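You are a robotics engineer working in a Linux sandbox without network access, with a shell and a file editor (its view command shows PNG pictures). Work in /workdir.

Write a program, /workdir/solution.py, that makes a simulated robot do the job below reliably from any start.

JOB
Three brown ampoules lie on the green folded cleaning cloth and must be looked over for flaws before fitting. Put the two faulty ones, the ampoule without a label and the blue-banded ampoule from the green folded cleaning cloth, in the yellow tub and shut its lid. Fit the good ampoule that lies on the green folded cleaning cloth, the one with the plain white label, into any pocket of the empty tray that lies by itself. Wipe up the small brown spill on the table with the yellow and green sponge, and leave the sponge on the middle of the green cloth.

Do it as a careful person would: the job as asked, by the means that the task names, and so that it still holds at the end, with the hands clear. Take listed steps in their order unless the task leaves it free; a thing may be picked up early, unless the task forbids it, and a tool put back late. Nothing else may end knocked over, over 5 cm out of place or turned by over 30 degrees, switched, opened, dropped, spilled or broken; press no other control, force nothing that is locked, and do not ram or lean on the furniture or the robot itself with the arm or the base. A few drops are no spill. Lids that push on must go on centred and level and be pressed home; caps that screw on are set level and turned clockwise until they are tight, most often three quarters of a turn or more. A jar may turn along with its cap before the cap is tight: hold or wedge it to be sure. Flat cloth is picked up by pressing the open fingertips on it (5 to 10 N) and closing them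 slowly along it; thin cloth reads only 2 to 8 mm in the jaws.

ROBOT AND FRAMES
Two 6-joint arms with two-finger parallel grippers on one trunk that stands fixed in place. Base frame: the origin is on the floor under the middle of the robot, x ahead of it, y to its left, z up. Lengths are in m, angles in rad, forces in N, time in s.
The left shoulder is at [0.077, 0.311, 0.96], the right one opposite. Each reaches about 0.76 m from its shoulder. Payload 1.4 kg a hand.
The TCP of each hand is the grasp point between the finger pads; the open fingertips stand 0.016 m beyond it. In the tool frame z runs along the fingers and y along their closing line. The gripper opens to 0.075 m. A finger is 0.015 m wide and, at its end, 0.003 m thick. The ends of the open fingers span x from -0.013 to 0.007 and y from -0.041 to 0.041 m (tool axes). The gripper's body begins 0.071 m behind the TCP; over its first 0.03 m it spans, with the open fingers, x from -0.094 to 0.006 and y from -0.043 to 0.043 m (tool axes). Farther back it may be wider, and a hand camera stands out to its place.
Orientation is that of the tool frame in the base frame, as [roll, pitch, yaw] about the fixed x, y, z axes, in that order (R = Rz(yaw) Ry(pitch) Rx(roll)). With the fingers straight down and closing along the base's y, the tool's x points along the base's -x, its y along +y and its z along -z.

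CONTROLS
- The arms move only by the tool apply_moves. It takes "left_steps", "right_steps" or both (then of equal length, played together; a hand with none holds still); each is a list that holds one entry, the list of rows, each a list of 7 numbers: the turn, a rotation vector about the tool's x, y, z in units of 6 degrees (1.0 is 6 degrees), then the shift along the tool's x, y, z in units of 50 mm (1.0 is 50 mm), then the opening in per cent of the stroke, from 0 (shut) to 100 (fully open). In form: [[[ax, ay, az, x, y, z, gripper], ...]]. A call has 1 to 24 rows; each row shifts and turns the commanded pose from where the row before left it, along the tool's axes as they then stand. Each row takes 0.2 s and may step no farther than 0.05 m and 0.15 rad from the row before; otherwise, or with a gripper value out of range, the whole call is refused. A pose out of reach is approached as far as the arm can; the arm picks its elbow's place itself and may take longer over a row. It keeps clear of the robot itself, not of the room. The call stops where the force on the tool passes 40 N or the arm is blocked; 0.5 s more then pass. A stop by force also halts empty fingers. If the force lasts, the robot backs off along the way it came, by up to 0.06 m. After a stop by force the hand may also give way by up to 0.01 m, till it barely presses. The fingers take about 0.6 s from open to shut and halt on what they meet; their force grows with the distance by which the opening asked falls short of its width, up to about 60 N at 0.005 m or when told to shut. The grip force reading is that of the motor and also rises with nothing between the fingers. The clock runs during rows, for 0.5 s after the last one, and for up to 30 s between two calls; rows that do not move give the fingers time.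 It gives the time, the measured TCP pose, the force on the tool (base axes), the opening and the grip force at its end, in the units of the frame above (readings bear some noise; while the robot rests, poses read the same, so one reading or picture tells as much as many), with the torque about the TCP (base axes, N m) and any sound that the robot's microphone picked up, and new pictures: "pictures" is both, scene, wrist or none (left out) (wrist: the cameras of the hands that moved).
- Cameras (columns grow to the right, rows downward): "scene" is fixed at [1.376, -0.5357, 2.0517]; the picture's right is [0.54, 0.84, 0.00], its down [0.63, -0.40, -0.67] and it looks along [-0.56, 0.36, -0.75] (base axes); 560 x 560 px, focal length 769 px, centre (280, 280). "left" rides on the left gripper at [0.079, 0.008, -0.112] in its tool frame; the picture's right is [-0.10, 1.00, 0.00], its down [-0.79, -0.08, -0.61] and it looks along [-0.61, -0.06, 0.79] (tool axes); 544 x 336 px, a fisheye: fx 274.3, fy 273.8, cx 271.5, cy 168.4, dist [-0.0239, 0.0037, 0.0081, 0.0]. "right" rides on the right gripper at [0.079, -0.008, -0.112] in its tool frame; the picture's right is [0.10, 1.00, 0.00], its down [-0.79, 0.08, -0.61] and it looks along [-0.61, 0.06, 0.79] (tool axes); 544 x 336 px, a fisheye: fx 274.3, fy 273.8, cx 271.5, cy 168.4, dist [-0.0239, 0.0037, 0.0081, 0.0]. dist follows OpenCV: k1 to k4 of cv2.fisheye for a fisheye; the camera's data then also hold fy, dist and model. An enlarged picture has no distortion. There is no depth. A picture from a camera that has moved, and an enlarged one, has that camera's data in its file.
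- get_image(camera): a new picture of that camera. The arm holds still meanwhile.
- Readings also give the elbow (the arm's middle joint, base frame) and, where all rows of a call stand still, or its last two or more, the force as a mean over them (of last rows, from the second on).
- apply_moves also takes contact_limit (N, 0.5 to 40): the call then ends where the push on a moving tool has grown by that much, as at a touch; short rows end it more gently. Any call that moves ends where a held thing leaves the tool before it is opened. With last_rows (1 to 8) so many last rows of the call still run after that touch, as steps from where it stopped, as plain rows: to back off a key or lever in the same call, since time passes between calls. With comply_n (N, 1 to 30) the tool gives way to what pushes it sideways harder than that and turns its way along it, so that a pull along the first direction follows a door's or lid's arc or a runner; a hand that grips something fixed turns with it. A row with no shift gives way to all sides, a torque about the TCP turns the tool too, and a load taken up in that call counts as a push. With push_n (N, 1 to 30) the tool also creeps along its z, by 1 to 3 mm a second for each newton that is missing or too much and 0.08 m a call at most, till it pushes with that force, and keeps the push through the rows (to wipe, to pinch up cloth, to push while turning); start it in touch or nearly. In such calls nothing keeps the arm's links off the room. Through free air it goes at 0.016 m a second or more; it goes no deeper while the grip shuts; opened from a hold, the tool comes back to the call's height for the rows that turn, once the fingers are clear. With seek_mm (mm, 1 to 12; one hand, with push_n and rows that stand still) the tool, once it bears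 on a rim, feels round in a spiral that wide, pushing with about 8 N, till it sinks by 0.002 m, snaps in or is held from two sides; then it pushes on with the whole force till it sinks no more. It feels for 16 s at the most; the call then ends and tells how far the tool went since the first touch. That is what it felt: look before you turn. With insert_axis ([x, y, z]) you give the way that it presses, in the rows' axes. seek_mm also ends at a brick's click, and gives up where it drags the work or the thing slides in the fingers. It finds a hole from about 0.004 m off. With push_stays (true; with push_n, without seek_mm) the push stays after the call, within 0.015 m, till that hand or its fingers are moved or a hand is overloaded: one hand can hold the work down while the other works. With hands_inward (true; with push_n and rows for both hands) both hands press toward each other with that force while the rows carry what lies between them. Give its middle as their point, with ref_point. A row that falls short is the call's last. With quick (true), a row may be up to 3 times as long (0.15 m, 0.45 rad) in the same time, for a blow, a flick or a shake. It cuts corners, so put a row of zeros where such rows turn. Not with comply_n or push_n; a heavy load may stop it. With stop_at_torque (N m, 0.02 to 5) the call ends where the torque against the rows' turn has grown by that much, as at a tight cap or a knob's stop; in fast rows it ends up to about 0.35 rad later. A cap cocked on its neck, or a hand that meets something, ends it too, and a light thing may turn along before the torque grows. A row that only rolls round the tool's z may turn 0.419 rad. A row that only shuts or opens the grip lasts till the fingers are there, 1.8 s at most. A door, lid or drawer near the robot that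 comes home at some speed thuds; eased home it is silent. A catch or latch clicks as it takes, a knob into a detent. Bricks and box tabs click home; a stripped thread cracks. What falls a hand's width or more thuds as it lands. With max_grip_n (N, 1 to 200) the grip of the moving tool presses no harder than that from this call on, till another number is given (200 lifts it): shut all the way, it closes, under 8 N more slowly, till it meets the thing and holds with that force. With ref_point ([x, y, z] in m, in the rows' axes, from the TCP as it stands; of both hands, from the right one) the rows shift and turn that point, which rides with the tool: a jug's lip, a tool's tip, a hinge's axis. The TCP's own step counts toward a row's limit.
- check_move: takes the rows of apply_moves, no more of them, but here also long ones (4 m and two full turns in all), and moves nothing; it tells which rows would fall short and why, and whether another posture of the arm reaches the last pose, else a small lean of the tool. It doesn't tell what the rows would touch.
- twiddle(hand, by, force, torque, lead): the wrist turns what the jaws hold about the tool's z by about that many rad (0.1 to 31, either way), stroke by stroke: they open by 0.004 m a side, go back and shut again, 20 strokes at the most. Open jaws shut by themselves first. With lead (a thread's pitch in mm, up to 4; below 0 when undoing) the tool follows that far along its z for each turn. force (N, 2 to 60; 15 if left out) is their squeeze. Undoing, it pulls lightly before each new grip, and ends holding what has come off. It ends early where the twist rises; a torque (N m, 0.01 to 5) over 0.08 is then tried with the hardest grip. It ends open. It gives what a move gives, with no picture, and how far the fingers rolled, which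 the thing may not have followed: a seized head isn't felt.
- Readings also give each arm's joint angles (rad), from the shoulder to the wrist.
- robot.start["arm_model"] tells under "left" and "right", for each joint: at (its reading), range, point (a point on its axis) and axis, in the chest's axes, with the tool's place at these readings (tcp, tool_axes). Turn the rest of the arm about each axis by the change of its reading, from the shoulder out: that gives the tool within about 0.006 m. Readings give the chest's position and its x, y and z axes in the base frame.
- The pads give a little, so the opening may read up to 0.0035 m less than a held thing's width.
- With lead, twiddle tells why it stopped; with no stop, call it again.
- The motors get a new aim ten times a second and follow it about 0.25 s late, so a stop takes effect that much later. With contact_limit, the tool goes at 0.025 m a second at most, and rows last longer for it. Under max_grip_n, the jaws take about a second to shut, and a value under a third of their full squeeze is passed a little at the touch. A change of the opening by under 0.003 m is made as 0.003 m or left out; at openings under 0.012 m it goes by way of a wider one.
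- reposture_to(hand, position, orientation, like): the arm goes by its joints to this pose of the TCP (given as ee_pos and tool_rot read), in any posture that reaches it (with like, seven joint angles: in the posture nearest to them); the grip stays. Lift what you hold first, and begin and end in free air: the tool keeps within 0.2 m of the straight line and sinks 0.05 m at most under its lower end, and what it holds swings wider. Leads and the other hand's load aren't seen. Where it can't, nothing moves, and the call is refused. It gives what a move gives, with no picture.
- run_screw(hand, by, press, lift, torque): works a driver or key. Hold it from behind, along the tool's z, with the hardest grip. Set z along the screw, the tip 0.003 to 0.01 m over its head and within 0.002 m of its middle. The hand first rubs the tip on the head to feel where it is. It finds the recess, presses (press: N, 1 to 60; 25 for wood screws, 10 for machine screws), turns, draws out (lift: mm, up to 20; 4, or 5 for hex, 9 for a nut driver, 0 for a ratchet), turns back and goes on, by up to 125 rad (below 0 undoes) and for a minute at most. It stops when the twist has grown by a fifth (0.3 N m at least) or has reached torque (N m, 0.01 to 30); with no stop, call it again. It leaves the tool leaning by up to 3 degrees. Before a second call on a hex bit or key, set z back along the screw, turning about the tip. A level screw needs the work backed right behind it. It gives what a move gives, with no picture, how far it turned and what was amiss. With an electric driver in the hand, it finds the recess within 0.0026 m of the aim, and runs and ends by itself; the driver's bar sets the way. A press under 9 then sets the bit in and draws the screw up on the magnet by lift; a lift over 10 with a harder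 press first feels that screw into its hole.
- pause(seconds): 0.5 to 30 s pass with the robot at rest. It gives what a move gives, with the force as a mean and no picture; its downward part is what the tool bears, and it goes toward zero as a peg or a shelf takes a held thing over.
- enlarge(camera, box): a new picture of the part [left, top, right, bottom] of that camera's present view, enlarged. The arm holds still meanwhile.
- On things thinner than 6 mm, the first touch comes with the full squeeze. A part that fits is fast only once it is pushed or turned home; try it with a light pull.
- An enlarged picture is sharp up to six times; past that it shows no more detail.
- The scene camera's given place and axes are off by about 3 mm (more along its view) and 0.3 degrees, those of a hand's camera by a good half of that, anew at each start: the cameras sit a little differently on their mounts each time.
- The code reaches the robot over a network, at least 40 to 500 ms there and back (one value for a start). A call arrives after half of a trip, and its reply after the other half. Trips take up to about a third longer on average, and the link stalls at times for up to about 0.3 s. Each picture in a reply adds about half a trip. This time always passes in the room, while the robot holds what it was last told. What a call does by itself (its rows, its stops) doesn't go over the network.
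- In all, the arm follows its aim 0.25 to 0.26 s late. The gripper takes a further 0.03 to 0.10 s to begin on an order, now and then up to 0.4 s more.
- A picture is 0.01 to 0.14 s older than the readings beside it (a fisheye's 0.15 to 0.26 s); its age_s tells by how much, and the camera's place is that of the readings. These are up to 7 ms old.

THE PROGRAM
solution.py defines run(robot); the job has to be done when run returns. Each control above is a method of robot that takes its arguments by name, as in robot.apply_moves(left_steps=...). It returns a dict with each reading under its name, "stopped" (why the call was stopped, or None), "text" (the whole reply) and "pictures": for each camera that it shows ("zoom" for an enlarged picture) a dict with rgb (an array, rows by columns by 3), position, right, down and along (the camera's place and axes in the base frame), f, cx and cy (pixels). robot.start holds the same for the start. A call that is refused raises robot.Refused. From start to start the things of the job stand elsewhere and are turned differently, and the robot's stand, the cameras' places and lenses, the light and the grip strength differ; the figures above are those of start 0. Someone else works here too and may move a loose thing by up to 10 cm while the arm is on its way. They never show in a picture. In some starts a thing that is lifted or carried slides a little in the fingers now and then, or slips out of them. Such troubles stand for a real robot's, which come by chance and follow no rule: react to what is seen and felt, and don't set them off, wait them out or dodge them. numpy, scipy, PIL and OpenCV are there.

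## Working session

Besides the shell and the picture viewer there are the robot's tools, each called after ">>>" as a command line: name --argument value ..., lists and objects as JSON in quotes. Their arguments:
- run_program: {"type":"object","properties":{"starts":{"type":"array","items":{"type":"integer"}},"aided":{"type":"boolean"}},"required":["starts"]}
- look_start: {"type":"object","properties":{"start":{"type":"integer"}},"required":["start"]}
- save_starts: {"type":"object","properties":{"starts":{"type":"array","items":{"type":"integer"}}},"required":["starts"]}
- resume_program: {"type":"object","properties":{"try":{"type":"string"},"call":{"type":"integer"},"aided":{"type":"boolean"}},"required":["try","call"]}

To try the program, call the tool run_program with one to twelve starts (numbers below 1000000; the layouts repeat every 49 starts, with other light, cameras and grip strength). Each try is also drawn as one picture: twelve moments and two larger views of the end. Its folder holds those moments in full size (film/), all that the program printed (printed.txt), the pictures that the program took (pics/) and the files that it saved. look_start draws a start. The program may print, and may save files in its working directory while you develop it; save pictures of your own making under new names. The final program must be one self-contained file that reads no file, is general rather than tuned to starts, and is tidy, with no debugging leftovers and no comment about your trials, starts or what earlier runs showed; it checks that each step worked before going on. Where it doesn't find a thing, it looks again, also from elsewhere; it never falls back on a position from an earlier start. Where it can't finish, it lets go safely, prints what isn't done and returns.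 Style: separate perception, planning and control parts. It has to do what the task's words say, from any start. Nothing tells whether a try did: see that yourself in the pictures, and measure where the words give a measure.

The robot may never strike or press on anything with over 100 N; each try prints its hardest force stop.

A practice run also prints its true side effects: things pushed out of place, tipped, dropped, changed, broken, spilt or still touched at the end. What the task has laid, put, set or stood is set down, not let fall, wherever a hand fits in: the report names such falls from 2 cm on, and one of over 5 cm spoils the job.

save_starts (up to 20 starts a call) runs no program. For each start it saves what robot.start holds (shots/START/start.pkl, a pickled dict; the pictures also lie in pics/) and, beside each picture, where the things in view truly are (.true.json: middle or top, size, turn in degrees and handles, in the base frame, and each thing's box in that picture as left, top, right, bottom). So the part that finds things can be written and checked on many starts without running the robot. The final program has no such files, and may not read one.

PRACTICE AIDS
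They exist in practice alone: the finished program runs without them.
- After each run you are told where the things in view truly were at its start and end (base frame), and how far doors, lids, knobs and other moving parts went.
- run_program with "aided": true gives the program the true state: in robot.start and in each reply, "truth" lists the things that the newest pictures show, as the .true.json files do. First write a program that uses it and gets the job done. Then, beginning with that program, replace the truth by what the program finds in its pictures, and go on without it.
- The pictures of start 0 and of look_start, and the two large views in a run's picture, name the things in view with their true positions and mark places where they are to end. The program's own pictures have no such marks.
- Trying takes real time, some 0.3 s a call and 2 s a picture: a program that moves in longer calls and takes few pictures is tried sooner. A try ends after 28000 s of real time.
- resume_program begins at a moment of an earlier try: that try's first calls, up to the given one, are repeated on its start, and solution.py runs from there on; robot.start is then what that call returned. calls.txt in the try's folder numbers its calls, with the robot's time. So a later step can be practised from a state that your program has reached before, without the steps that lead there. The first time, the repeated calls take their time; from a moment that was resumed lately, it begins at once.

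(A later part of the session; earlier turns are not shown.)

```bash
        arm = self.fetch("sponge", self.sponge_cost)
        for _ in range(4):
            plan = plan_wipe(self.planner(arm), arm.load[2])
            if not plan:
                raise Trouble("the spill is out of reach")
            above, on, one_end, other_end = plan.poses
            self.travel(arm, above)
            arm.settle(shifted(on, 0.012 * UP), 0.003)
            if not arm.lower(shifted(on, 0.012 * UP), 0.036):
                raise Trouble("the sponge did not meet the table")
            depth = (tip_of(arm.pose) - tip_of(on))[2] - 0.004
            corners = [shifted(pose, depth * UP) for pose in (on, *[one_end, other_end] * 3, on)]
            arm.follow(np.concatenate([line_between(a, b, 0.01) for a, b in zip(corners, corners[1:])]))
            arm.move(above, 0.01)
            if self.spill_is_gone(arm):
                del self.things["spill"]
                return
        raise Trouble("some of the spill is left")

    def spill_is_gone(self, arm):
        spill = self.things["spill"]
        for swing in (0.0, 0.8, -0.8):
            if self.view(arm, spill.position, 0.24, yaw=bearing(arm.hand, spill.position) + swing):
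                area, middle, in_view = spill_left(arm.look(), spill)
                if area > 2e-5:
                    self.things["spill"] = replace(spill, position=middle)
                    return False
                if in_view:
                    return True
        return False

    def rest_sponge(self):
        """Lay the sponge on the middle of the cloth and see that it lies there."""
        arm = self.fetch("sponge", lambda planner, held: self.plan_sponge_rest(planner, held).cost)
        self.inspect(arm, "cloth")
        plan = self.plan_sponge_rest(self.planner(arm), arm.load[2])
        if not plan:
            raise Trouble("the cloth is out of reach")
        self.lay(arm, plan)
        self.locate("sponge")
        if np.linalg.norm((self.things["sponge"].position - self.things["cloth"].position)[:2]) > 0.025:
            raise Trouble("the sponge lies off the middle of the cloth")

    def attempt(self, step):
        """Carry out a step, starting it again after trouble. Returns the last trouble if it never works."""
        trouble = None
        for _ in range(self.ATTEMPTS):
            try:
                if trouble:
                    self.recover(trouble)
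                step()
                return None
            except Trouble as error:
                trouble = error
                print("  trouble:", trouble)
        return trouble

    def clear_hands(self):
        for arm in self.arms.values():
            if arm.load:
                self.lay_aside(arm)
        for arm in self.arms.values():
            self.park(arm)

    def run(self):
        steps = [("find the things", self.take_stock, ()),
                 ("put the ampoule without a label in the tub", lambda: self.discard("bare"), (0,)),
                 ("put the blue-banded ampoule in the tub", lambda: self.discard("blue"), (0,)),
                 ("shut the tub's lid", self.shut_lid, (1, 2)),
                 ("fit the good ampoule into the tray", self.fit_good_ampoule, (0,)),
                 ("wipe up the spill", self.wipe, (0,)),
                 ("leave the sponge on the middle of the cloth", self.rest_sponge, (0,)),
                 ("clear the hands", self.clear_hands, ())]
        done = set()
        for number, (words, step, needs) in enumerate(steps):
            trouble = self.attempt(step) if done.issuperset(needs) else "an earlier step is not done"
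            print(f"NOT DONE: {words} ({trouble})" if trouble else f"done: {words}")
            if not trouble:
                done.add(number)


def run(robot):
    Job(robot).run()
E
cat > tools/debug.py <<'E'


# ---- development wrapper (never part of the final file)
import pickle, time as _time, traceback
np.set_printoptions(precision=4, suppress=True, linewidth=170)
LOG = []; STATE = {'tag': '', 'truth': None, 'calls': 0}
_DBG = open('debug.txt', 'w')
def dbg(*a): print(f"[{STATE['calls']:3d}]", *a, file=_DBG, flush=True)
_call = Link.call
def call(self, name, **kw):
    r = _call(self, name, **kw); STATE['calls'] += 1
    if r.get('truth'): STATE['truth'] = r['truth']
    extra = [l[:140] for l in r['text'].split('\n') if 'heard' in l or 'out of reach' in l]
    if r.get('stopped') or extra: dbg('   !', r.get('stopped') or '', extra)
    return r
Link.call = call
_shot = Shot.__init__
def shot_init(self, picture, wrist=None, hiding=()):
    _shot(self, picture, wrist, hiding); self.index = len(LOG)
    p = dict(picture); p['rgb'] = cv2.imencode('.png', picture['rgb'])[1]
    LOG.append(dict(tag=STATE['tag'], pic=p, wrist=wrist, hiding=hiding, truth=STATE['truth'], call=STATE['calls']))
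Shot.__init__ = shot_init
_slant = Shot.take_slant
def take_slant(self, s):
    LOG[self.index].setdefault('slant', s); _slant(self, s)
Shot.take_slant = take_slant
def fmt(v):
    if isinstance(v, Thing): return f"{v.kind}{(v.position*1000).round().astype(int).tolist()} y{np.degrees(v.yaw):.0f}" + (f" lid{np.degrees(v.lid):.0f}" if v.kind == 'tub' else '')
    if isinstance(v, Arm): return v.hand[0].upper()
    if isinstance(v, Shot): return f"#{v.index}"
    if isinstance(v, Plan): return f"Plan({v.cost:.1f})"
    if isinstance(v, np.ndarray) and v.shape == (4, 4): return f"tip{(tip_of(v)*1000).round().astype(int).tolist()} t{np.degrees(np.arccos(np.clip(-v[2,2],-1,1))):.0f}"
    if isinstance(v, np.ndarray): return str((v*1000).round(1).tolist()) if v.size < 5 else 'arr'
    if isinstance(v, dict): return '{' + ', '.join(fmt(x) for x in v.values()) + '}'
    if isinstance(v, (list, tuple)): return '(' + ', '.join(fmt(x) for x in v) + ')'
    if isinstance(v, (float, np.floating)): return f"{v:.3g}"
    if callable(v) or isinstance(v, (World, Worker, Planner)): return ''
    return str(v)
def trace(owner, name, enter=False, args=True, after=None):
    f = getattr(owner, name) if owner else globals()[name]
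    def g(*a, **k):
        text = name + ' ' + (' '.join(filter(None, map(fmt, a))) if args else ' '.join(fmt(x) for x in a if isinstance(x, (Shot, Arm, str))))
        if enter: STATE['tag'] = name; dbg('>', text)
        if a and isinstance(a[0], Shot) or len(a) > 1 and isinstance(a[1], Shot):
            LOG[next(x for x in a if isinstance(x, Shot)).index].setdefault('uses', []).append((name, [dict(x.things) if isinstance(x, World) else x for x in a if not isinstance(x, Shot)]))
        r = f(*a, **k)
        if not enter: dbg('   ', text, '->', fmt(r), after(*a) if after else '')
        return r
    if owner: setattr(owner, name, g)
    else: globals()[name] = g
for n in ('take_stock', 'discard', 'shut_lid', 'push_lid', 'fit_good_ampoule', 'check_seat', 'wipe', 'rest_sponge', 'pick', 'lay', 'lay_aside', 'inspect', 'find_ampoule', 'survey', 'recover'):
    if hasattr(Job, n): trace(Job, n, True)
def true_seat(job, *a):
    T = STATE['truth'] or []; am = [t for t in T if t['name'] == 'ampoule' and t['centre'][0] < 0.62]; tr = [t for t in T if t['name'] == 'empty ampoule tray' and 'centre' in t]
    arm = a[0]; est = carry(np.linalg.inv(job.things['tray'].pose), (arm.pose @ arm.load[2])[:3, 3]); h = arm.load[2]
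    s = f"est {fmt(est)} held {fmt(h[:3,3])} {np.degrees(np.arctan2(-h[2,0],-h[0,0])):.0f}"
    return s + (f" TRUE {fmt(np.subtract(am[0]['centre'], [*tr[0]['centre'][:2], 0.72]))} tilt {am[0]['tilt']} yaw {am[0]['yaw']} {tr[0]['yaw']}" if am and tr else '')
trace(Job, 'seat_error', after=true_seat); trace(Job, 'tub_is_below'); trace(Job, 'go', after=lambda job, arm, goal: fmt(tip_of(arm.pose) - tip_of(goal)))
trace(Arm, 'lower', after=lambda arm, *a: fmt(arm.pose) + f" F{arm.link.reading[arm.hand+'_wrist_force']}"); trace(Arm, 'grip', after=lambda arm, *a: arm.opening)
trace(World, 'sight', args=False); trace(World, 'observe_ampoules', args=False, after=lambda w, *a: fmt({k: v for k, v in w.things.items() if v.kind == 'ampoule'}))
_refine = refine
def refine(shot, things):
    r = _refine(shot, things); LOG[shot.index].setdefault('fits', []).append((things, r)); dbg('      refine', fmt(shot), [t.kind for t in things], fmt(r[1]), fmt(r[2])); return r
trace(None, 'spill_left', args=False)
_print = print
def print(*a, **k):
    _print(*a, **k)
    if 'file' not in k: dbg('PRINT', *a)
def run(robot):
    t0 = _time.time()
    try: Job(robot).run()
    finally:
        dbg('cpu', _time.process_time(), 'wall', _time.time() - t0)
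        def plain(v):
            if isinstance(v, Thing): return ('Thing', v.kind, v.position, v.yaw, v.lid, v.ground)
            if isinstance(v, dict): return {k: plain(x) for k, x in v.items()}
            if isinstance(v, (list, tuple)): return type(v)(plain(x) for x in v)
            return v
        pickle.dump(plain(LOG), open('log.pkl', 'wb'))
E
cat > build.sh <<'E'
#!/bin/sh
cd /workdir
if [ "$1" = final ]; then cat src/*.py > solution.py; else cat src/*.py tools/debug.py $2 > solution.py; fi
python3 -c "import ast;ast.parse(open('solution.py').read())" && wc -l solution.py
E
chmod +x build.sh; ./build.sh; ls src; grep -m3 -i heard runs/010_start13/printed.txt runs/010_start13/calls.txt | cut -c1-300
```

```text
1720 solution.py
a_head.py
b1_geometry.py
b2_shapes.py
c_camera.py
d_finding.py
d_world.py
e_planning.py
f_control.py
g_job.py
```

>>> run_program --starts '[39]' --aided true

```text
start 39: the program ran to its end; ended at 560 s after 491 calls; force stops 0; side effects: sponge was laid on the spill, not wiped over it; picture: runs/016_start39/film.png
truly, at the start (base frame, m): unlabelled ampoule middle [0.396, 0.22, 0.745], turned -90.0 degrees; blue-banded ampoule middle [0.396, 0.17, 0.745], turned -90.0 degrees; reject tub lid middle [0.477, -0.046, 0.856], turned to 120.2 degrees (shut 0.0, open 125.0); ampoule middle [0.396, 0.115, 0.745], turned -90.0 degrees; empty ampoule tray top [0.34, -0.03, 0.721], turned -90.0 degrees; sponge middle [0.455, -0.184, 0.736]; folded cleaning cloth middle [0.39, 0.17, 0.73], turned -90.0 degrees; empty ampoule tray middle [0.34, -0.03, 0.723], turned -90.0 degrees; yellow reject tub middle [0.548, -0.047, 0.767], turned 89.0 degrees
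truly, at the end (base frame, m): yellow reject tub top [0.548, -0.047, 0.723], turned 90.0 degrees; reject tub lid middle [0.551, -0.047, 0.817], turned to -0.0 degrees (shut 0.0, open 125.0); ampoule middle [0.395, 0.058, 0.725], turned -89.0 degrees; empty ampoule tray top [0.32, -0.025, 0.721], turned -89.0 degrees; sponge middle [0.405, 0.169, 0.756]; folded cleaning cloth middle [0.391, 0.17, 0.73], turned -90.0 degrees; carton side panel middle [0.555, -0.432, 0.73], turned to 1.2 degrees (shut 86.0, open 0.0); carton end flap middle [0.567, -0.521, 0.721], turned to 90.0 degrees (shut 0.0, open 92.0); carton front panel middle [0.587, -0.44, 0.738], turned to 1.2 degrees (shut 86.0, open 0.0)
truly, parts that move: reject tub lid turns from 0 (shut) to 125 (open) degrees: 120.2 at the start, -0 to 120.2 on the way, -0 at the end; long carton flap turns from 0 (shut) to 170 (open) degrees: 128 at the start, 128 to 128 on the way, 128 at the end; short carton flap turns from 0 (shut) to 170 (open) degrees: 3.9 at the start, 3.9 to 3.9 on the way, 3.9 at the end; carton side panel turns from 86 (shut) to 0 (open) degrees: 1.2 at the start, 1.2 to 86 on the way, 1.2 at the end; carton end flap turns from 0 (shut) to 92 (open) degrees: 90 at the start, 90 to 90 on the way, 90 at the end; carton front panel turns from 86 (shut) to 0 (open) degrees: 1.2 at the start, 1.2 to 86 on the way, 1.2 at the end; carton end flap turns from 0 (shut) to 92 (open) degrees: 0 at the start, 0 to 0 on the way, 0 at the end; carton side panel turns from 86 (shut) to 0 (open) degrees: 1.2 at the start, 1.2 to 1.2 on the way, 1.2 at the end
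done: find the things
done: put the ampoule without a label in the tub
done: put the blue-banded ampoule in the tub
done: shut the tub's lid
  trouble: the ampoule's foot did not find the pocket
  trouble: the ampoule's foot did not find the pocket
  trouble: the ampoule's foot did not find the pocket
  trouble: the left arm found no clear way
  trouble: the ampoule's foot did not find the pocket
NOT DONE: fit the good ampoule into the tray (the ampoule's foot did not find the pocket)
done: wipe up the spill
done: leave the sponge on the middle of the cloth
done: clear the hands
```

```bash
cd /workdir && wc -l src/*.py | tail -12; wc runs/016_start39/debug.txt; grep -v refine runs/016_start39/debug.txt | cut -c1-230 | head -120
```

```text
    8 src/a_head.py
  134 src/b1_geometry.py
   95 src/b2_shapes.py
  121 src/c_camera.py
  235 src/d_finding.py
  122 src/d_world.py
  318 src/e_planning.py
  153 src/f_control.py
  455 src/g_job.py
 1641 total
  361  5233 29539 runs/016_start39/debug.txt
[  0] > take_stock 
[  1]     sight #0 -> {cloth[401, 177, 720] y0} 
[  1]     sight #0 -> {tub[542, -46, 720] y-181 lid121} 
[  1]     sight #0 -> {} 
[  1]     sight #0 -> {sponge[450, -182, 720] y3} 
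[  1]     sight #0 -> {} 
[  2]     go L tip[260, 470, 990] t0 -> None [-3.0, 1.3, -2.2]
[  3]     go R tip[260, -470, 990] t0 -> None [-0.2, -0.8, 0.0]
[  3] > survey (tray, spill)
[  4]     sight #1 -> {} 
[  4]     sight #1 -> {} 
[  5]     go R tip[355, -257, 943] t7 -> None [-0.7, 0.5, -0.8]
[  7]     sight #2 -> {tray[351, -19, 720] y-0} 
[  7]     sight #2 -> {spill[353, -198, 720] y0} 
[  7] PRINT done: find the things
[  7] > discard bare
[  7] > find_ampoule bare
[  8]     go R tip[260, -470, 990] t0 -> None [-1.0, -1.1, 2.7]
[  9]     go L tip[376, 186, 818] t7 -> None [-1.9, -2.2, -3.7]
[ 11]     sight #3 -> {cloth[396, 155, 720] y0, tray[342, -50, 720] y-1} 
[ 13]     observe_ampoules #4 bare -> True {ampoule[404, 100, 745] y-5, ampoule[404, 157, 745] y-2, ampoule[405, 208, 745] y-2}
[ 13] > inspect L tub False
[ 14]     go L tip[425, 37, 985] t19 -> None [-3.3, -1.4, -1.8]
[ 16]     sight #5 -> {tub[552, -68, 720] y-182 lid120} 
[ 16] > pick L bare
[ 17]     grip L 0.028 -> None 0.0281
[ 18]     go L tip[400, 209, 795] t12 -> None [-0.4, 2.6, 1.2]
[ 20]     observe_ampoules #6 bare -> True {ampoule[404, 100, 745] y-5, ampoule[404, 157, 745] y-2, ampoule[400, 215, 745] y-1}
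[ 29]     lower L tip[395, 215, 752] t12 0.033 -> True tip[395, 215, 741] t12 F[3.3, -1.1, 6.7]
[ 30]     grip L 0 15 -> None 0.0095
[ 32]     go L tip[549, -77, 854] t70 -> None [0.9, -0.9, 0.1]
[ 34]     tub_is_below L -> True 
[ 38]     grip L 0.019 -> None 0.0193
[ 40] PRINT done: put the ampoule without a label in the tub
[ 40] > discard blue
[ 40] > find_ampoule blue
[ 41]     go L tip[379, 167, 818] t7 -> None [-0.5, 0.8, 2.1]
[ 43]     sight #8 -> {cloth[383, 157, 720] y0, tray[335, -48, 720] y-1} 
[ 45]     observe_ampoules #9 blue -> True {ampoule[396, 100, 745] y-0, ampoule[396, 157, 745] y-1}
[ 45] > pick L blue
[ 46]     grip L 0.028 -> None 0.0283
[ 47]     go L tip[391, 157, 795] t12 -> None [-3.4, 1.3, -1.7]
[ 49]     observe_ampoules #10 blue -> True {ampoule[396, 100, 745] y-0, ampoule[397, 158, 745] y-1}
[ 58]     lower L tip[392, 158, 752] t12 0.033 -> True tip[389, 159, 742] t11 F[-3.5, 1.8, 9.5]
[ 59]     grip L 0 15 -> None 0.0095
[ 61]     go L tip[539, -70, 852] t60 -> None [0.6, -1.8, -2.3]
[ 63]     tub_is_below L -> True 
[ 67]     grip L 0.019 -> None 0.0193
[ 69] PRINT done: put the blue-banded ampoule in the tub
[ 69] > shut_lid 
[ 69] > inspect L tub True
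[ 70]     go L tip[471, -5, 931] t19 -> None [-0.9, -0.8, -4.4]
[ 72]     sight #12 -> {tub[546, -61, 720] y-181 lid120, sponge[450, -195, 720] y2} 
[ 72] > push_lid L Plan(0.9) 1.05
[ 73]     grip L 0 15 -> None 0.0
[ 74]     go L tip[414, -60, 894] t40 -> None [-1.5, -2.7, -2.0]
[ 78] > inspect R tub True
[ 80]     go L tip[260, 470, 990] t0 -> None [-1.1, -3.7, 1.5]
[ 81]     go R tip[476, -96, 940] t13 -> None [-0.2, 3.0, -0.9]
[ 83]     sight #13 -> {} 
[ 84]     sight #14 -> {cloth[399, 176, 720] y0} 
[ 84]     sight #14 -> {tub[545, -45, 720] y-182 lid57} 
[ 84]     sight #14 -> {tray[335, -31, 720] y-0} 
[ 84]     sight #14 -> {sponge[450, -182, 720] y3} 
[ 85]     go R tip[466, -180, 985] t19 -> None [-4.2, 0.6, -1.6]
[ 87]     sight #15 -> {tub[552, -49, 720] y-181 lid59} 
[ 87] > push_lid R Plan(0.8) 0
[ 88]     grip R 0 15 -> None 0.0
[ 89]     go R tip[495, -42, 920] t40 -> None [-2.2, 1.0, -2.1]
[ 91]    !  ['heard: click']
[ 92] > inspect R tub True
[ 93]     go R tip[483, -85, 940] t13 -> None [1.5, 0.4, 1.9]
[ 95]     sight #16 -> {} 
[ 96]     sight #17 -> {cloth[399, 176, 720] y0} 
[ 96]     sight #17 -> {tub[541, -46, 720] y-181 lid-0} 
[ 96]     sight #17 -> {tray[335, -31, 720] y-0} 
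[ 96]     sight #17 -> {sponge[450, -182, 720] y3} 
[ 97]     go R tip[475, -169, 985] t19 -> None [-1.6, -1.3, 2.5]
[ 99]     sight #18 -> {tub[547, -46, 720] y-362 lid1} 
[ 99] PRINT done: shut the tub's lid
[ 99] > fit_good_ampoule 
[ 99] > find_ampoule plain
[100]     go R tip[260, -470, 990] t0 -> None [-1.9, -0.0, -1.1]
[101]     go L tip[372, 114, 818] t7 -> None [-2.7, -1.2, -1.7]
[103]     sight #19 -> {cloth[389, 154, 720] y0, tray[338, -49, 720] y-1} 
[105]     observe_ampoules #20 plain -> True {ampoule[396, 102, 745] y-2}
[105] > inspect L tray
[106]     go L tip[314, -19, 815] t7 -> None [-0.9, -0.3, 0.1]
[108]     sight #21 -> {spill[326, -228, 720] y0, tub[557, -61, 720] y-452 lid-4, tray[337, -52, 720] y-1} 
[108] > pick L plain
[109]     grip L 0.028 -> None 0.0281
[110]     go L tip[391, 102, 795] t12 -> None [-3.2, 1.4, -0.9]
[112]     observe_ampoules #22 plain -> True {ampoule[398, 105, 745] y-1}
[123]     lower L tip[393, 105, 752] t12 0.033 -> True tip[394, 104, 737] t12 F[2.1, -3.1, 9.2]
[124]     grip L 0 15 -> None 0.0095
[126]     go L tip[333, -45, 755] t28 -> None [1.9, -6.1, 3.1]
[128]     sight #23 -> {cloth[380, 134, 720] y0, spill[341, -231, 720] y0, tray[344, -51, 720] y0} 
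[130]     sight #24 -> {tray[341, -50, 720] y-1} 
[132]     seat_error L 0.0065 0.001 0.014 -> (tip[343, -42, 744] t29, [-6.7, -8.8, 11.8]) est [-5.9, -2.5, 42.5] held [-2.6, -1.6, 10.2] -13 TRUE [2.0, -3.0, 41.0] tilt 53 yaw -71.0 -90.0
[137]     sight #26 -> {tray[343, -49, 720] y-0} 
[139]     seat_error L 0.0065 0.001 0.014 -> (tip[345, -41, 743] t30, [-1.2, -1.2, 2.6]) est [-0.1, 4.9, 32.3] held [-2.2, -1.1, 9.4] -14 TRUE [8.0, 4.0, 29.0] tilt 52 yaw -73.0 -90.0
[141]     sight #28 -> {tray[343, -49, 720] y-0} 
[143]     seat_error L 0.0065 0.001 0.006 -> (tip[345, -41, 735] t30, [-0.4, -1.4, 10.5]) est [0.6, 4.7, 32.2] held [-2.6, -1.2, 9.7] -14 TRUE [8.0, 4.0, 29.0] tilt 52 yaw -73.0 -90.0
[148]     sight #30 -> {tray[342, -49, 720] y0} 
[150]     seat_error L 0.0065 0.001 0.006 -> (tip[345, -42, 735] t30, [1.8, 1.8, 0.1]) est [2.7, 8.2, 22.1] held [-2.1, -1.2, 9.4] -14 TRUE [11.0, 7.0, 19.0] tilt 53 yaw -71.0 -90.0
[155]     sight #32 -> {tray[341, -51, 720] y0} 
[157]     seat_error L 0.0065 0.001 0.006 -> (tip[344, -43, 735] t30, [0.6, 1.7, -0.9]) est [1.6, 8.1, 21.0] held [-2.3, -1.2, 9.1] -14 TRUE [10.0, 7.0, 18.0] tilt 53 yaw -71.0 -90.0
[162]     sight #34 -> {tray[342, -49, 720] y0} 
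[164]     seat_error L 0.0065 0.001 0.006 -> (tip[344, -41, 735] t30, [0.9, -2.3, 2.2]) est [1.9, 4.3, 24.0] held [-2.3, -1.2, 9.5] -14 TRUE [10.0, 3.0, 21.0] tilt 53 yaw -71.0 -90.0
[169]     sight #36 -> {tray[343, -49, 720] y0} 
[171]     seat_error L 0.0065 0.001 0.006 -> (tip[345, -41, 735] t30, [-0.7, -0.6, -0.5]) est [0.3, 5.8, 21.5] held [-2.4, -1.2, 9.5] -14 TRUE [8.0, 5.0, 19.0] tilt 53 yaw -71.0 -90.0
[174]     sight #38 -> {tray[342, -49, 720] y0} 
[176]     seat_error L 0.0065 -0.002 0 -> (tip[341, -41, 729] t30, [3.6, -3.1, 4.2]) est [1.6, 3.5, 20.0] held [-2.3, -1.3, 9.6] -14 TRUE [9.0, 2.0, 17.0] tilt 52 yaw -71.0 -90.0
[181]     sight #40 -> {tray[338, -50, 720] y0} 
[183]     seat_error L 0.0065 -0.002 0 -> (tip[338, -42, 729] t31, [3.2, 1.6, -0.7]) est [1.3, 8.0, 14.8] held [-2.2, -1.2, 9.2] -15 TRUE [9.0, 7.0, 12.0] tilt 53 yaw -72.0 -90.0
[188]     sight #42 -> {tray[335, -50, 720] y0} 
[190]     seat_error L 0.0065 -0.002 0 -> (tip[334, -43, 729] t31, [3.7, 0.3, 0.0]) est [1.7, 6.8, 16.0] held [-2.7, -1.3, 9.7] -15 TRUE [9.0, 6.0, 14.0] tilt 53 yaw -71.0 -89.0
[195]     sight #44 -> {tray[332, -52, 720] y2} 
[197]     seat_error L 0.0065 -0.002 0 -> (tip[332, -44, 729] t31, [2.2, 1.3, -0.0]) est [0.2, 7.4, 15.9] held [-2.1, -1.3, 9.2] -15 TRUE [8.0, 6.0, 13.0] tilt 53 yaw -71.0 -89.0
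[202]     sight #46 -> {tray[329, -52, 720] y2} 
```

View /workdir/runs/016_start39/film.png

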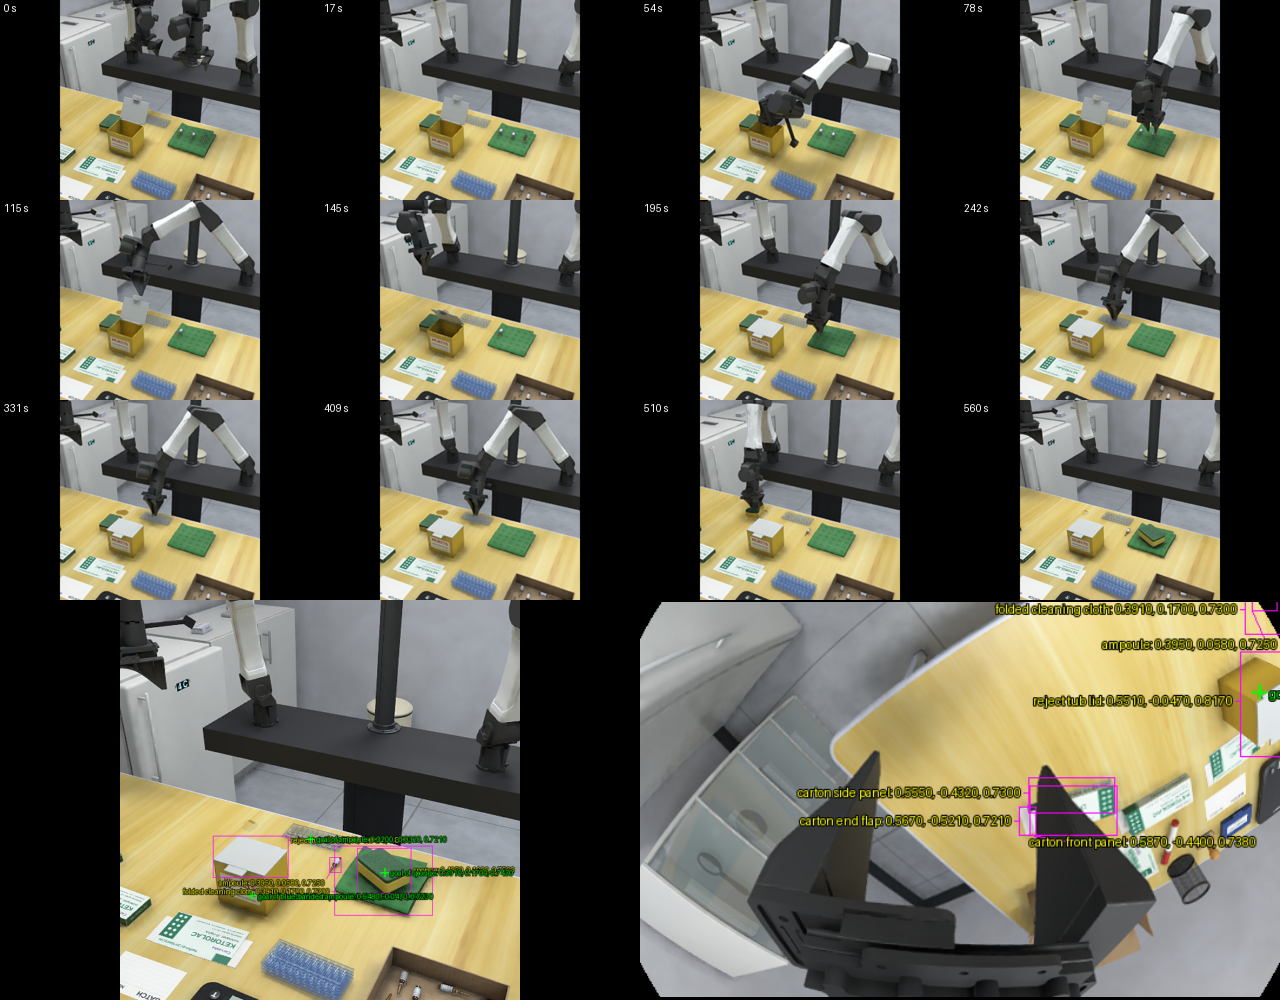

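```bash
cd /workdir && wc -l src/*.py tools/*.py && cat src/a_head.py src/b1_geometry.py src/b2_shapes.py src/c_camera.py
```

```text
     8 src/a_head.py
   134 src/b1_geometry.py
    95 src/b2_shapes.py
   121 src/c_camera.py
   235 src/d_finding.py
   122 src/d_world.py
   318 src/e_planning.py
   153 src/f_control.py
   455 src/g_job.py
    79 tools/debug.py
    73 tools/dev.py
    31 tools/dev2.py
    22 tools/layouts.py
     8 tools/lib.py
    16 tools/sheet.py
     8 tools/showlog.py
    12 tools/vis.py
  1890 total
"""Ampoule inspection job for a two-armed robot."""
from dataclasses import dataclass, replace

import cv2
import numpy as np
from scipy import ndimage, optimize
from scipy.spatial.transform import Rotation


# =============================================================================
# Geometry and kinematics
# =============================================================================

UP = np.array([0.0, 0.0, 1.0])
HANDS = ("left", "right")
SHOULDER_AXIS = {"left": np.array([0.06, 0.3, 0.96]), "right": np.array([0.06, -0.3, 0.96])}
SHOULDER_OFFSET, UPPER_ARM, FOREARM, FOREARM_CRANK, WRIST_LINK = 0.02, 0.264, 0.2522, 0.2402, 0.0741
WRIST_IN_TOOL = np.array([-0.044, 0.0, -0.1662])
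TIP_IN_TOOL = np.array([0.0, 0.0, 0.016])
STROKE = 0.075
JOINT_LOW = np.array([-2.0, -1.45, 0.36, -1.47, -1.45, -1.99])
JOINT_HIGH = np.array([2.0, 1.98, 2.72, 1.47, 1.45, 1.99])


def unit(v):
    v = np.asarray(v, float)
    return v / np.maximum(np.linalg.norm(v, axis=-1, keepdims=True), 1e-12)


def wrap(angle, period=2 * np.pi):
    return (angle + period / 2) % period - period / 2


def heading(yaw):
    yaw = np.asarray(yaw, float)
    return np.stack([np.cos(yaw), np.sin(yaw), np.zeros_like(yaw)], axis=-1)


def turn(rotvec):
    return Rotation.from_rotvec(rotvec).as_matrix()


def turn_of(matrix):
    return Rotation.from_matrix(matrix).as_rotvec()


def frame(position, rotation=np.eye(3)):
    """Homogeneous pose, or a stack of them."""
    position, rotation = np.asarray(position, float), np.asarray(rotation, float)
    pose = np.zeros(np.broadcast_shapes(position.shape[:-1], rotation.shape[:-2]) + (4, 4))
    pose[..., :3, :3], pose[..., :3, 3], pose[..., 3, 3] = rotation, position, 1.0
    return pose


def carry(pose, points):
    """Points given in a pose's own axes, expressed in its parent's."""
    return np.asarray(points) @ np.swapaxes(pose[..., :3, :3], -1, -2) + (
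        pose[..., None, :3, 3] if pose.ndim > 2 and np.ndim(points) > 1 else pose[..., :3, 3])


def shifted(pose, shift):
    moved = pose.copy()
    moved[..., :3, 3] += shift
    return moved


def tool_rotation(yaw, tilt, lean=0.0):
    """Fingers down, then tilted toward the heading `yaw` and leant to its left."""
    angles = np.stack(np.broadcast_arrays(yaw, np.negative(tilt), lean), axis=-1).astype(float)
    return Rotation.from_euler("ZYX", angles).as_matrix() @ np.diag([-1.0, 1.0, -1.0])


def tool_pose(point, rotation, in_tool=TIP_IN_TOOL):
    """The tool pose that brings a point of the tool (by default the fingertips) to `point`."""
    return frame(np.asarray(point) - rotation @ in_tool, rotation)


def tip_of(pose):
    return pose[..., :3, 3] + pose[..., :3, :3] @ TIP_IN_TOOL


def true_pose(reading, slant):
    """Where a tool stands whose reading is off by `slant`: a tilt about x and y, and a height."""
    return frame(reading[..., :3, 3] + slant[2] * UP, turn([slant[0], slant[1], 0.0]) @ reading[..., :3, :3])


def gap_between(a, b):
    """Distance and angle between two poses."""
    return np.linalg.norm(a[:3, 3] - b[:3, 3]), np.linalg.norm(turn_of(a[:3, :3].T @ b[:3, :3]))


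def line_between(a, b, step, angle_step=0.11):
    """Poses from a (left out) to b with the fingertips on a straight line."""
    start, end, twist = tip_of(a), tip_of(b), turn_of(a[:3, :3].T @ b[:3, :3])
    count = int(np.ceil(max(np.linalg.norm(end - start) / step, np.linalg.norm(twist) / angle_step, 1)))
    share = np.arange(1, count + 1)[:, None] / count
    return tool_pose(start + share * (end - start), a[:3, :3] @ turn(share * twist))


def bearing(hand, point):
    """The heading in which an arm reaches out to a point."""
    return np.arctan2(*(point - SHOULDER_AXIS[hand])[1::-1])


def solve_arm(hand, pose):
    """Joint angles (base, shoulder, elbow bend, wrist pitch, wrist yaw, roll) for tool poses."""
    x, z = pose[..., :3, 0], pose[..., :3, 2]
    wrist = pose[..., :3, 3] + pose[..., :3, :3] @ WRIST_IN_TOOL - SHOULDER_AXIS[hand]
    base = np.arctan2(wrist[..., 1], wrist[..., 0])
    out, side = heading(base), heading(base + np.pi / 2)
    sideways = np.sum(z * side, axis=-1)
    link = unit(z - sideways[..., None] * side)
    knuckle = wrist - WRIST_LINK * link
    reach, height = np.sum(knuckle * out, axis=-1) - SHOULDER_OFFSET, knuckle[..., 2]
    cosine = (reach ** 2 + height ** 2 - UPPER_ARM ** 2 - FOREARM ** 2) / (2 * UPPER_ARM * FOREARM)
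    bend = np.arccos(np.clip(cosine, -1, 1))
    shoulder = np.arctan2(reach, height) - np.arctan2(FOREARM * np.sin(bend), UPPER_ARM + FOREARM * np.cos(bend))
    pitch = np.arctan2(-link[..., 2], np.sum(link * out, axis=-1)) - (shoulder + bend + FOREARM_CRANK - np.pi / 2)
    across = np.cross(side, link)
    roll = np.arctan2(np.sum(x * np.cross(z, across), axis=-1), np.sum(x * across, axis=-1))
    return np.stack([base, shoulder, bend, wrap(pitch), np.arcsin(np.clip(sideways, -1, 1)), roll], axis=-1)


def arm_links(hand, joints):
    """Elbow, knuckle (wrist pitch joint), wrist yaw axis and tool pose for joint angles."""
    base, shoulder, bend, pitch, yaw, roll = np.moveaxis(np.asarray(joints)[..., None], -2, 0)
    out, side = heading(base[..., 0]), heading(base[..., 0] + np.pi / 2)
    elbow = SHOULDER_AXIS[hand] + (SHOULDER_OFFSET + UPPER_ARM * np.sin(shoulder)) * out
    elbow = elbow + UPPER_ARM * np.cos(shoulder) * UP
    knuckle = elbow + FOREARM * (np.sin(shoulder + bend) * out + np.cos(shoulder + bend) * UP)
    slope = shoulder + bend + FOREARM_CRANK - np.pi / 2 + pitch
    link = np.cos(slope) * out - np.sin(slope) * UP
    z, across = np.cos(yaw) * link + np.sin(yaw) * side, np.cross(side, link)
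    x = np.cos(roll) * across + np.sin(roll) * np.cross(z, across)
    rotation = np.stack([x, np.cross(z, x), z], axis=-1)
    return elbow, knuckle, across, frame(knuckle + WRIST_LINK * link - rotation @ WRIST_IN_TOOL, rotation)


def joint_margin(joints):
    """How far (rad) the joints stay inside their working ranges; negative when out of reach."""
    return np.minimum(joints - JOINT_LOW, JOINT_HIGH - joints).min(axis=-1)



# =============================================================================
# Shapes of the gripper and of the things (own axes, z = 0 where a thing rests)
# =============================================================================

TABLE_Z = 0.72
CLOTH_HALF, CLOTH_HEIGHT = (0.081, 0.082), 0.020
SPONGE_HALF, SPONGE_HEIGHT = (0.045, 0.030), 0.032
TRAY_HALF, TRAY_HEIGHT = (0.030, 0.071), 0.007        # x runs along the pockets, foot end first
POCKETS = (np.arange(10) - 4.5) * 0.013
SEATED_HEIGHT = 0.006
TUB_HALF, TUB_HEIGHT, TUB_WALL = (0.0425, 0.055), 0.095, 0.003      # x points at the hinge
HINGE = np.array([0.045, 0.0, TUB_HEIGHT])
LID_LENGTH, LID_HALF_WIDTH, LID_THICKNESS, TAB_LENGTH, TAB_HALF_WIDTH = 0.088, 0.056, 0.004, 0.100, 0.015
AMPOULE_RADIUS = 0.0052                               # x runs from foot to tip; profiles are (x, radius)
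AMPOULE_FOOT = np.array([[-25, 3.6], [-23.9, 4.95], [-20.2, 4.95]]) / 1000
AMPOULE_BODY = np.array([[-25, 3.6], [-23.9, 5.0], [0.0, 5.1], [2.3, 4.1], [4.7, 2.5]]) / 1000
AMPOULE_HEAD = np.array([[6.2, 2.4], [9.8, 3.1], [23.8, 1.9], [25, 0.9]]) / 1000
FINGER_SECTIONS = np.array([[16, -6, 2.5], [0, -20, 5.0], [-8, -28, 6.5], [-35, -54, 19], [-42, -66, 22.5],
                            [-52, -96, 27], [-64, -96, 27]]) / 1000      # (z, back edge x, thickness)
FINGER_FRONT = 0.006


@dataclass(frozen=True)
class Thing:
    """Where something lies. `lid` is the tub's opening angle, `ground` what the thing rests on."""
    kind: str
    position: np.ndarray
    yaw: float = 0.0
    lid: float = 0.0
    ground: str = "table"

    @property
    def pose(self):
        return frame(self.position, turn(self.yaw * UP))


def lattice(*axes):
    return np.stack(np.meshgrid(*axes, indexing="ij"), axis=-1).reshape(-1, len(axes)).astype(float)


def span(low, high, spacing):
    return np.linspace(low, high, int(np.ceil(abs(high - low) / spacing)) + 1)


def sheet_of(half, z, spacing, inset=0.0):
    """Points that fill a level rectangle."""
    return lattice(*(span(inset - h, h - inset, spacing) for h in half), [z])


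def rim_of(half, z, spacing, outset=0.0):
    """Points along the border of a level rectangle."""
    points = sheet_of(half, z, spacing, -outset)
    return points[np.any(np.abs(points[:, :2]) > np.add(half, outset - 1e-6), axis=1)]


def block(half, low, high, bevel=0.0):
    """Corners of an upright block with bevelled upright edges."""
    x, y = half
    return np.unique(np.vstack([lattice([-x, x], [bevel - y, y - bevel], [low, high]),
                                lattice([bevel - x, x - bevel], [-y, y], [low, high])]), axis=0)


def revolved(profile, count=24):
    angle = np.arange(count) * 2 * np.pi / count
    return np.vstack([np.column_stack([np.full(count, x), r * np.cos(angle), r * np.sin(angle)]) for x, r in profile])


def lid_frame(angle):
    """The lid's axes in the tub's: x from the hinge to the tab, z out of its outer face."""
    angle = np.asarray(angle, float)
    zero = np.zeros_like(angle)
    return frame(HINGE, turn(np.stack([zero, angle, zero], axis=-1)) @ np.diag([-1.0, -1.0, 1.0]))


def lid_corners(angle):
    return carry(lid_frame(angle), lattice([0.003, LID_LENGTH], [-LID_HALF_WIDTH, LID_HALF_WIDTH], [0, LID_THICKNESS]))


def finger_points(side, opening, spacing):
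    """Points on one finger's edges and outer face, in tool axes."""
    points = []
    for z in np.unique(np.concatenate([span(0.016, -0.064, spacing), FINGER_SECTIONS[:, 0]]).round(4)):
        back, thickness = (np.interp(-z, -FINGER_SECTIONS[:, 0], FINGER_SECTIONS[:, k]) for k in (1, 2))
        points += [lattice(span(back, FINGER_FRONT, 2 * spacing), [opening / 2 + thickness], [z]),
                   lattice([back, FINGER_FRONT], [opening / 2], [z])]
    return np.vstack(points) * [1, side, 1]


def palm_points(spacing):
    """Points on the gripper's body, in tool axes."""
    half = (0.0515, 0.043)
    return np.vstack([rim_of(half, z, spacing) for z in (-0.062, -0.075, -0.088)]
                     + [sheet_of(half, -0.062, 1.5 * spacing, 0.015)]) + [-0.0455, 0, 0]


# =============================================================================
# Perception: cameras and colours
# =============================================================================

class Camera:
    """A pinhole or fisheye camera at a pose (axes: right, down, along)."""

    def __init__(self, picture):
        axes = np.column_stack([picture["right"], picture["down"], picture["along"]])
        self.pose = frame(picture["position"], Rotation.from_matrix(axes).as_matrix())
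        self.focal = np.array([picture["f"], picture.get("fy", picture["f"])])
        self.centre = np.array([picture["cx"], picture["cy"]]) - 0.5
        self.size = np.array(picture["rgb"].shape[1::-1])
        self.lens = None
        if picture.get("model") == "fisheye":
            angle = np.linspace(0, 1.5, 300)
            self.lens = angle, angle * np.polyval([*picture["dist"][::-1], 1.0], angle ** 2)

    def project(self, points, pose=None):
        """Pixels of points in the base frame."""
        pose = self.pose if pose is None else pose
        local = (np.asarray(points) - pose[:3, 3]) @ pose[:3, :3]
        if self.lens is None:
            flat = local[..., :2] / np.maximum(local[..., 2:], 1e-3)
        else:
            off_axis = np.arctan2(np.linalg.norm(local[..., :2], axis=-1), local[..., 2])
            flat = unit(local[..., :2]) * np.interp(off_axis, *self.lens)[..., None]
        return self.centre + self.focal * flat

    def rays(self, pixels):
        """Unit directions, in the base frame, in which pixels look."""
        flat = (np.asarray(pixels, float) - self.centre) / self.focal
        if self.lens is not None:
            off_axis = np.interp(np.linalg.norm(flat, axis=-1), *self.lens[::-1])
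            flat = unit(flat) * np.tan(off_axis)[..., None]
        return unit(np.concatenate([flat, np.ones_like(flat[..., :1])], axis=-1)) @ self.pose[:3, :3].T

    def cast(self, pixels, height):
        """Where the pixels' rays meet a level plane."""
        rays = self.rays(pixels)
        return self.pose[:3, 3] + rays * (height - self.pose[2, 3]) / np.minimum(rays[..., 2:], -1e-3)

    def sees(self, pixels, border=0):
        return np.all((pixels >= border) & (pixels <= self.size - 1 - border), axis=-1)


def ramp(value, low, high):
    return np.clip((value - low) / (high - low), 0, 1)


def sample(image, pixels, outside=0.0):
    """Bilinear look-up of an image at a two-dimensional array of pixels."""
    return cv2.remap(image, pixels.astype(np.float32), None, cv2.INTER_LINEAR,
                     borderMode=cv2.BORDER_CONSTANT, borderValue=[outside] * 4)


class Shot:
    """A picture, with its colours measured against the wood of the table."""

    WOOD = np.array([0.12, -0.48, 0.0])      # log(R/G), log(B/G), log(G)
    CLOTH = np.array([-0.52, -0.50, -0.42])

    def __init__(self, picture, wrist=None, hiding=()):
        """`wrist` is the tool pose read with a hand camera's picture; `hiding` lists point sets in the way."""
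        self.camera, self.wrist, self.slant = Camera(picture), wrist, np.zeros(3)
        self.mount = None if wrist is None else np.linalg.inv(wrist) @ self.camera.pose
        self.clear = np.ones(picture["rgb"].shape[:2], np.float32)
        for points in hiding:
            cv2.fillConvexPoly(self.clear, cv2.convexHull(self.camera.project(points).round().astype(np.int32)), 0)
        margin = 2 * int(0.008 * self.camera.focal[0]) + 1
        self.clear = cv2.erode(self.clear, np.ones((margin, margin)))
        log = np.log(cv2.GaussianBlur(picture["rgb"].astype(np.float32), (0, 0), 0.7) + 4)
        self.tones = np.dstack([log[..., 0] - log[..., 1], log[..., 2] - log[..., 1], log[..., 1]])
        self.tones -= self._cast().astype(np.float32)
        self.colours = self._colours()

    def _cast(self):
        """The picture's colour cast and exposure, from the wood or else the cloth."""
        tones = self.tones[::3, ::3][self.clear[::3, ::3] > 0]
        red, blue, light = tones.T
        wood = (red > -0.06) & (red < 0.33) & (blue < -0.24) & (blue > -0.85) & (light > np.log(105))
        for mask, nominal in ((wood, self.WOOD), (red < -0.25, self.CLOTH)):
            if mask.mean() > 0.04:
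                return np.median(tones[mask], axis=0) - nominal
        return np.array([0.0, 0.0, np.log(200)])

    def _colours(self):
        """For each colour, how well (0 to 1) every pixel shows it."""
        red, blue, light = np.moveaxis(self.tones, -1, 0)
        neutral = ramp(-np.abs(red), -0.28, -0.16) * ramp(light, -1.2, -0.9)
        pale = neutral * ramp(blue, -0.38, -0.22)
        shaded_white = neutral * ramp(blue + 0.35 * np.clip(-light, 0, 0.4), -0.40, -0.26)
        mustard = ramp(-blue, 0.63, 0.85) * ramp(red, -0.12, -0.02)
        amber = ramp(red - blue, 0.35, 0.85) * ramp(light, -2.0, -1.5)
        wood = ramp(blue, -0.88, -0.70) * ramp(-blue, 0.20, 0.32) * ramp(red, -0.12, 0.0) * ramp(-red, -0.30, -0.20)
        wood *= ramp(light, -1.1, -0.8)
        not_green = ramp(red, -0.44, -0.24)
        return {
            "wood": wood, "not wood": 1 - wood, "amber": amber, "not amber": 1 - amber, "pale": pale,
            "green": ramp(-red, 0.12, 0.32) * ramp(-blue, 0.0, 0.12), "not green": not_green,
            "on cloth": not_green * (1 - wood * ramp(light, -0.7, -0.4)), "paper": neutral * ramp(blue - red, -0.25, -0.12),
            "plastic": pale * ramp(-light, -0.08, 0.04), "dark": ramp(-light, -0.7, 0.5),
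            "mustard": mustard, "tub": np.maximum(mustard, 0.5 * shaded_white),
            "white": shaded_white, "lid": np.maximum(shaded_white, 0.5 * mustard),
            "tea": ramp(red + 0.17 * blue, 0.055, 0.095) * ramp(-blue, 0.55, 0.70),
            "blue": ramp(blue - red, 0.35, 0.70) * ramp(blue, 0.05, 0.20),
        }

    def pose_with(self, slant):
        """The camera's pose if the hand truly stands `slant` off its reading."""
        return self.camera.pose if self.wrist is None else true_pose(self.wrist, slant) @ self.mount

    def take_slant(self, slant):
        self.slant, self.camera.pose = slant, self.pose_with(slant)

    def top_view(self, image, grid, height):
        """An image laid on a level plane; zero where the camera cannot see the plane."""
        pixels = self.camera.project(np.dstack([grid, np.full(grid.shape[:2], height)]))
        return sample(image * self.clear, pixels)
```

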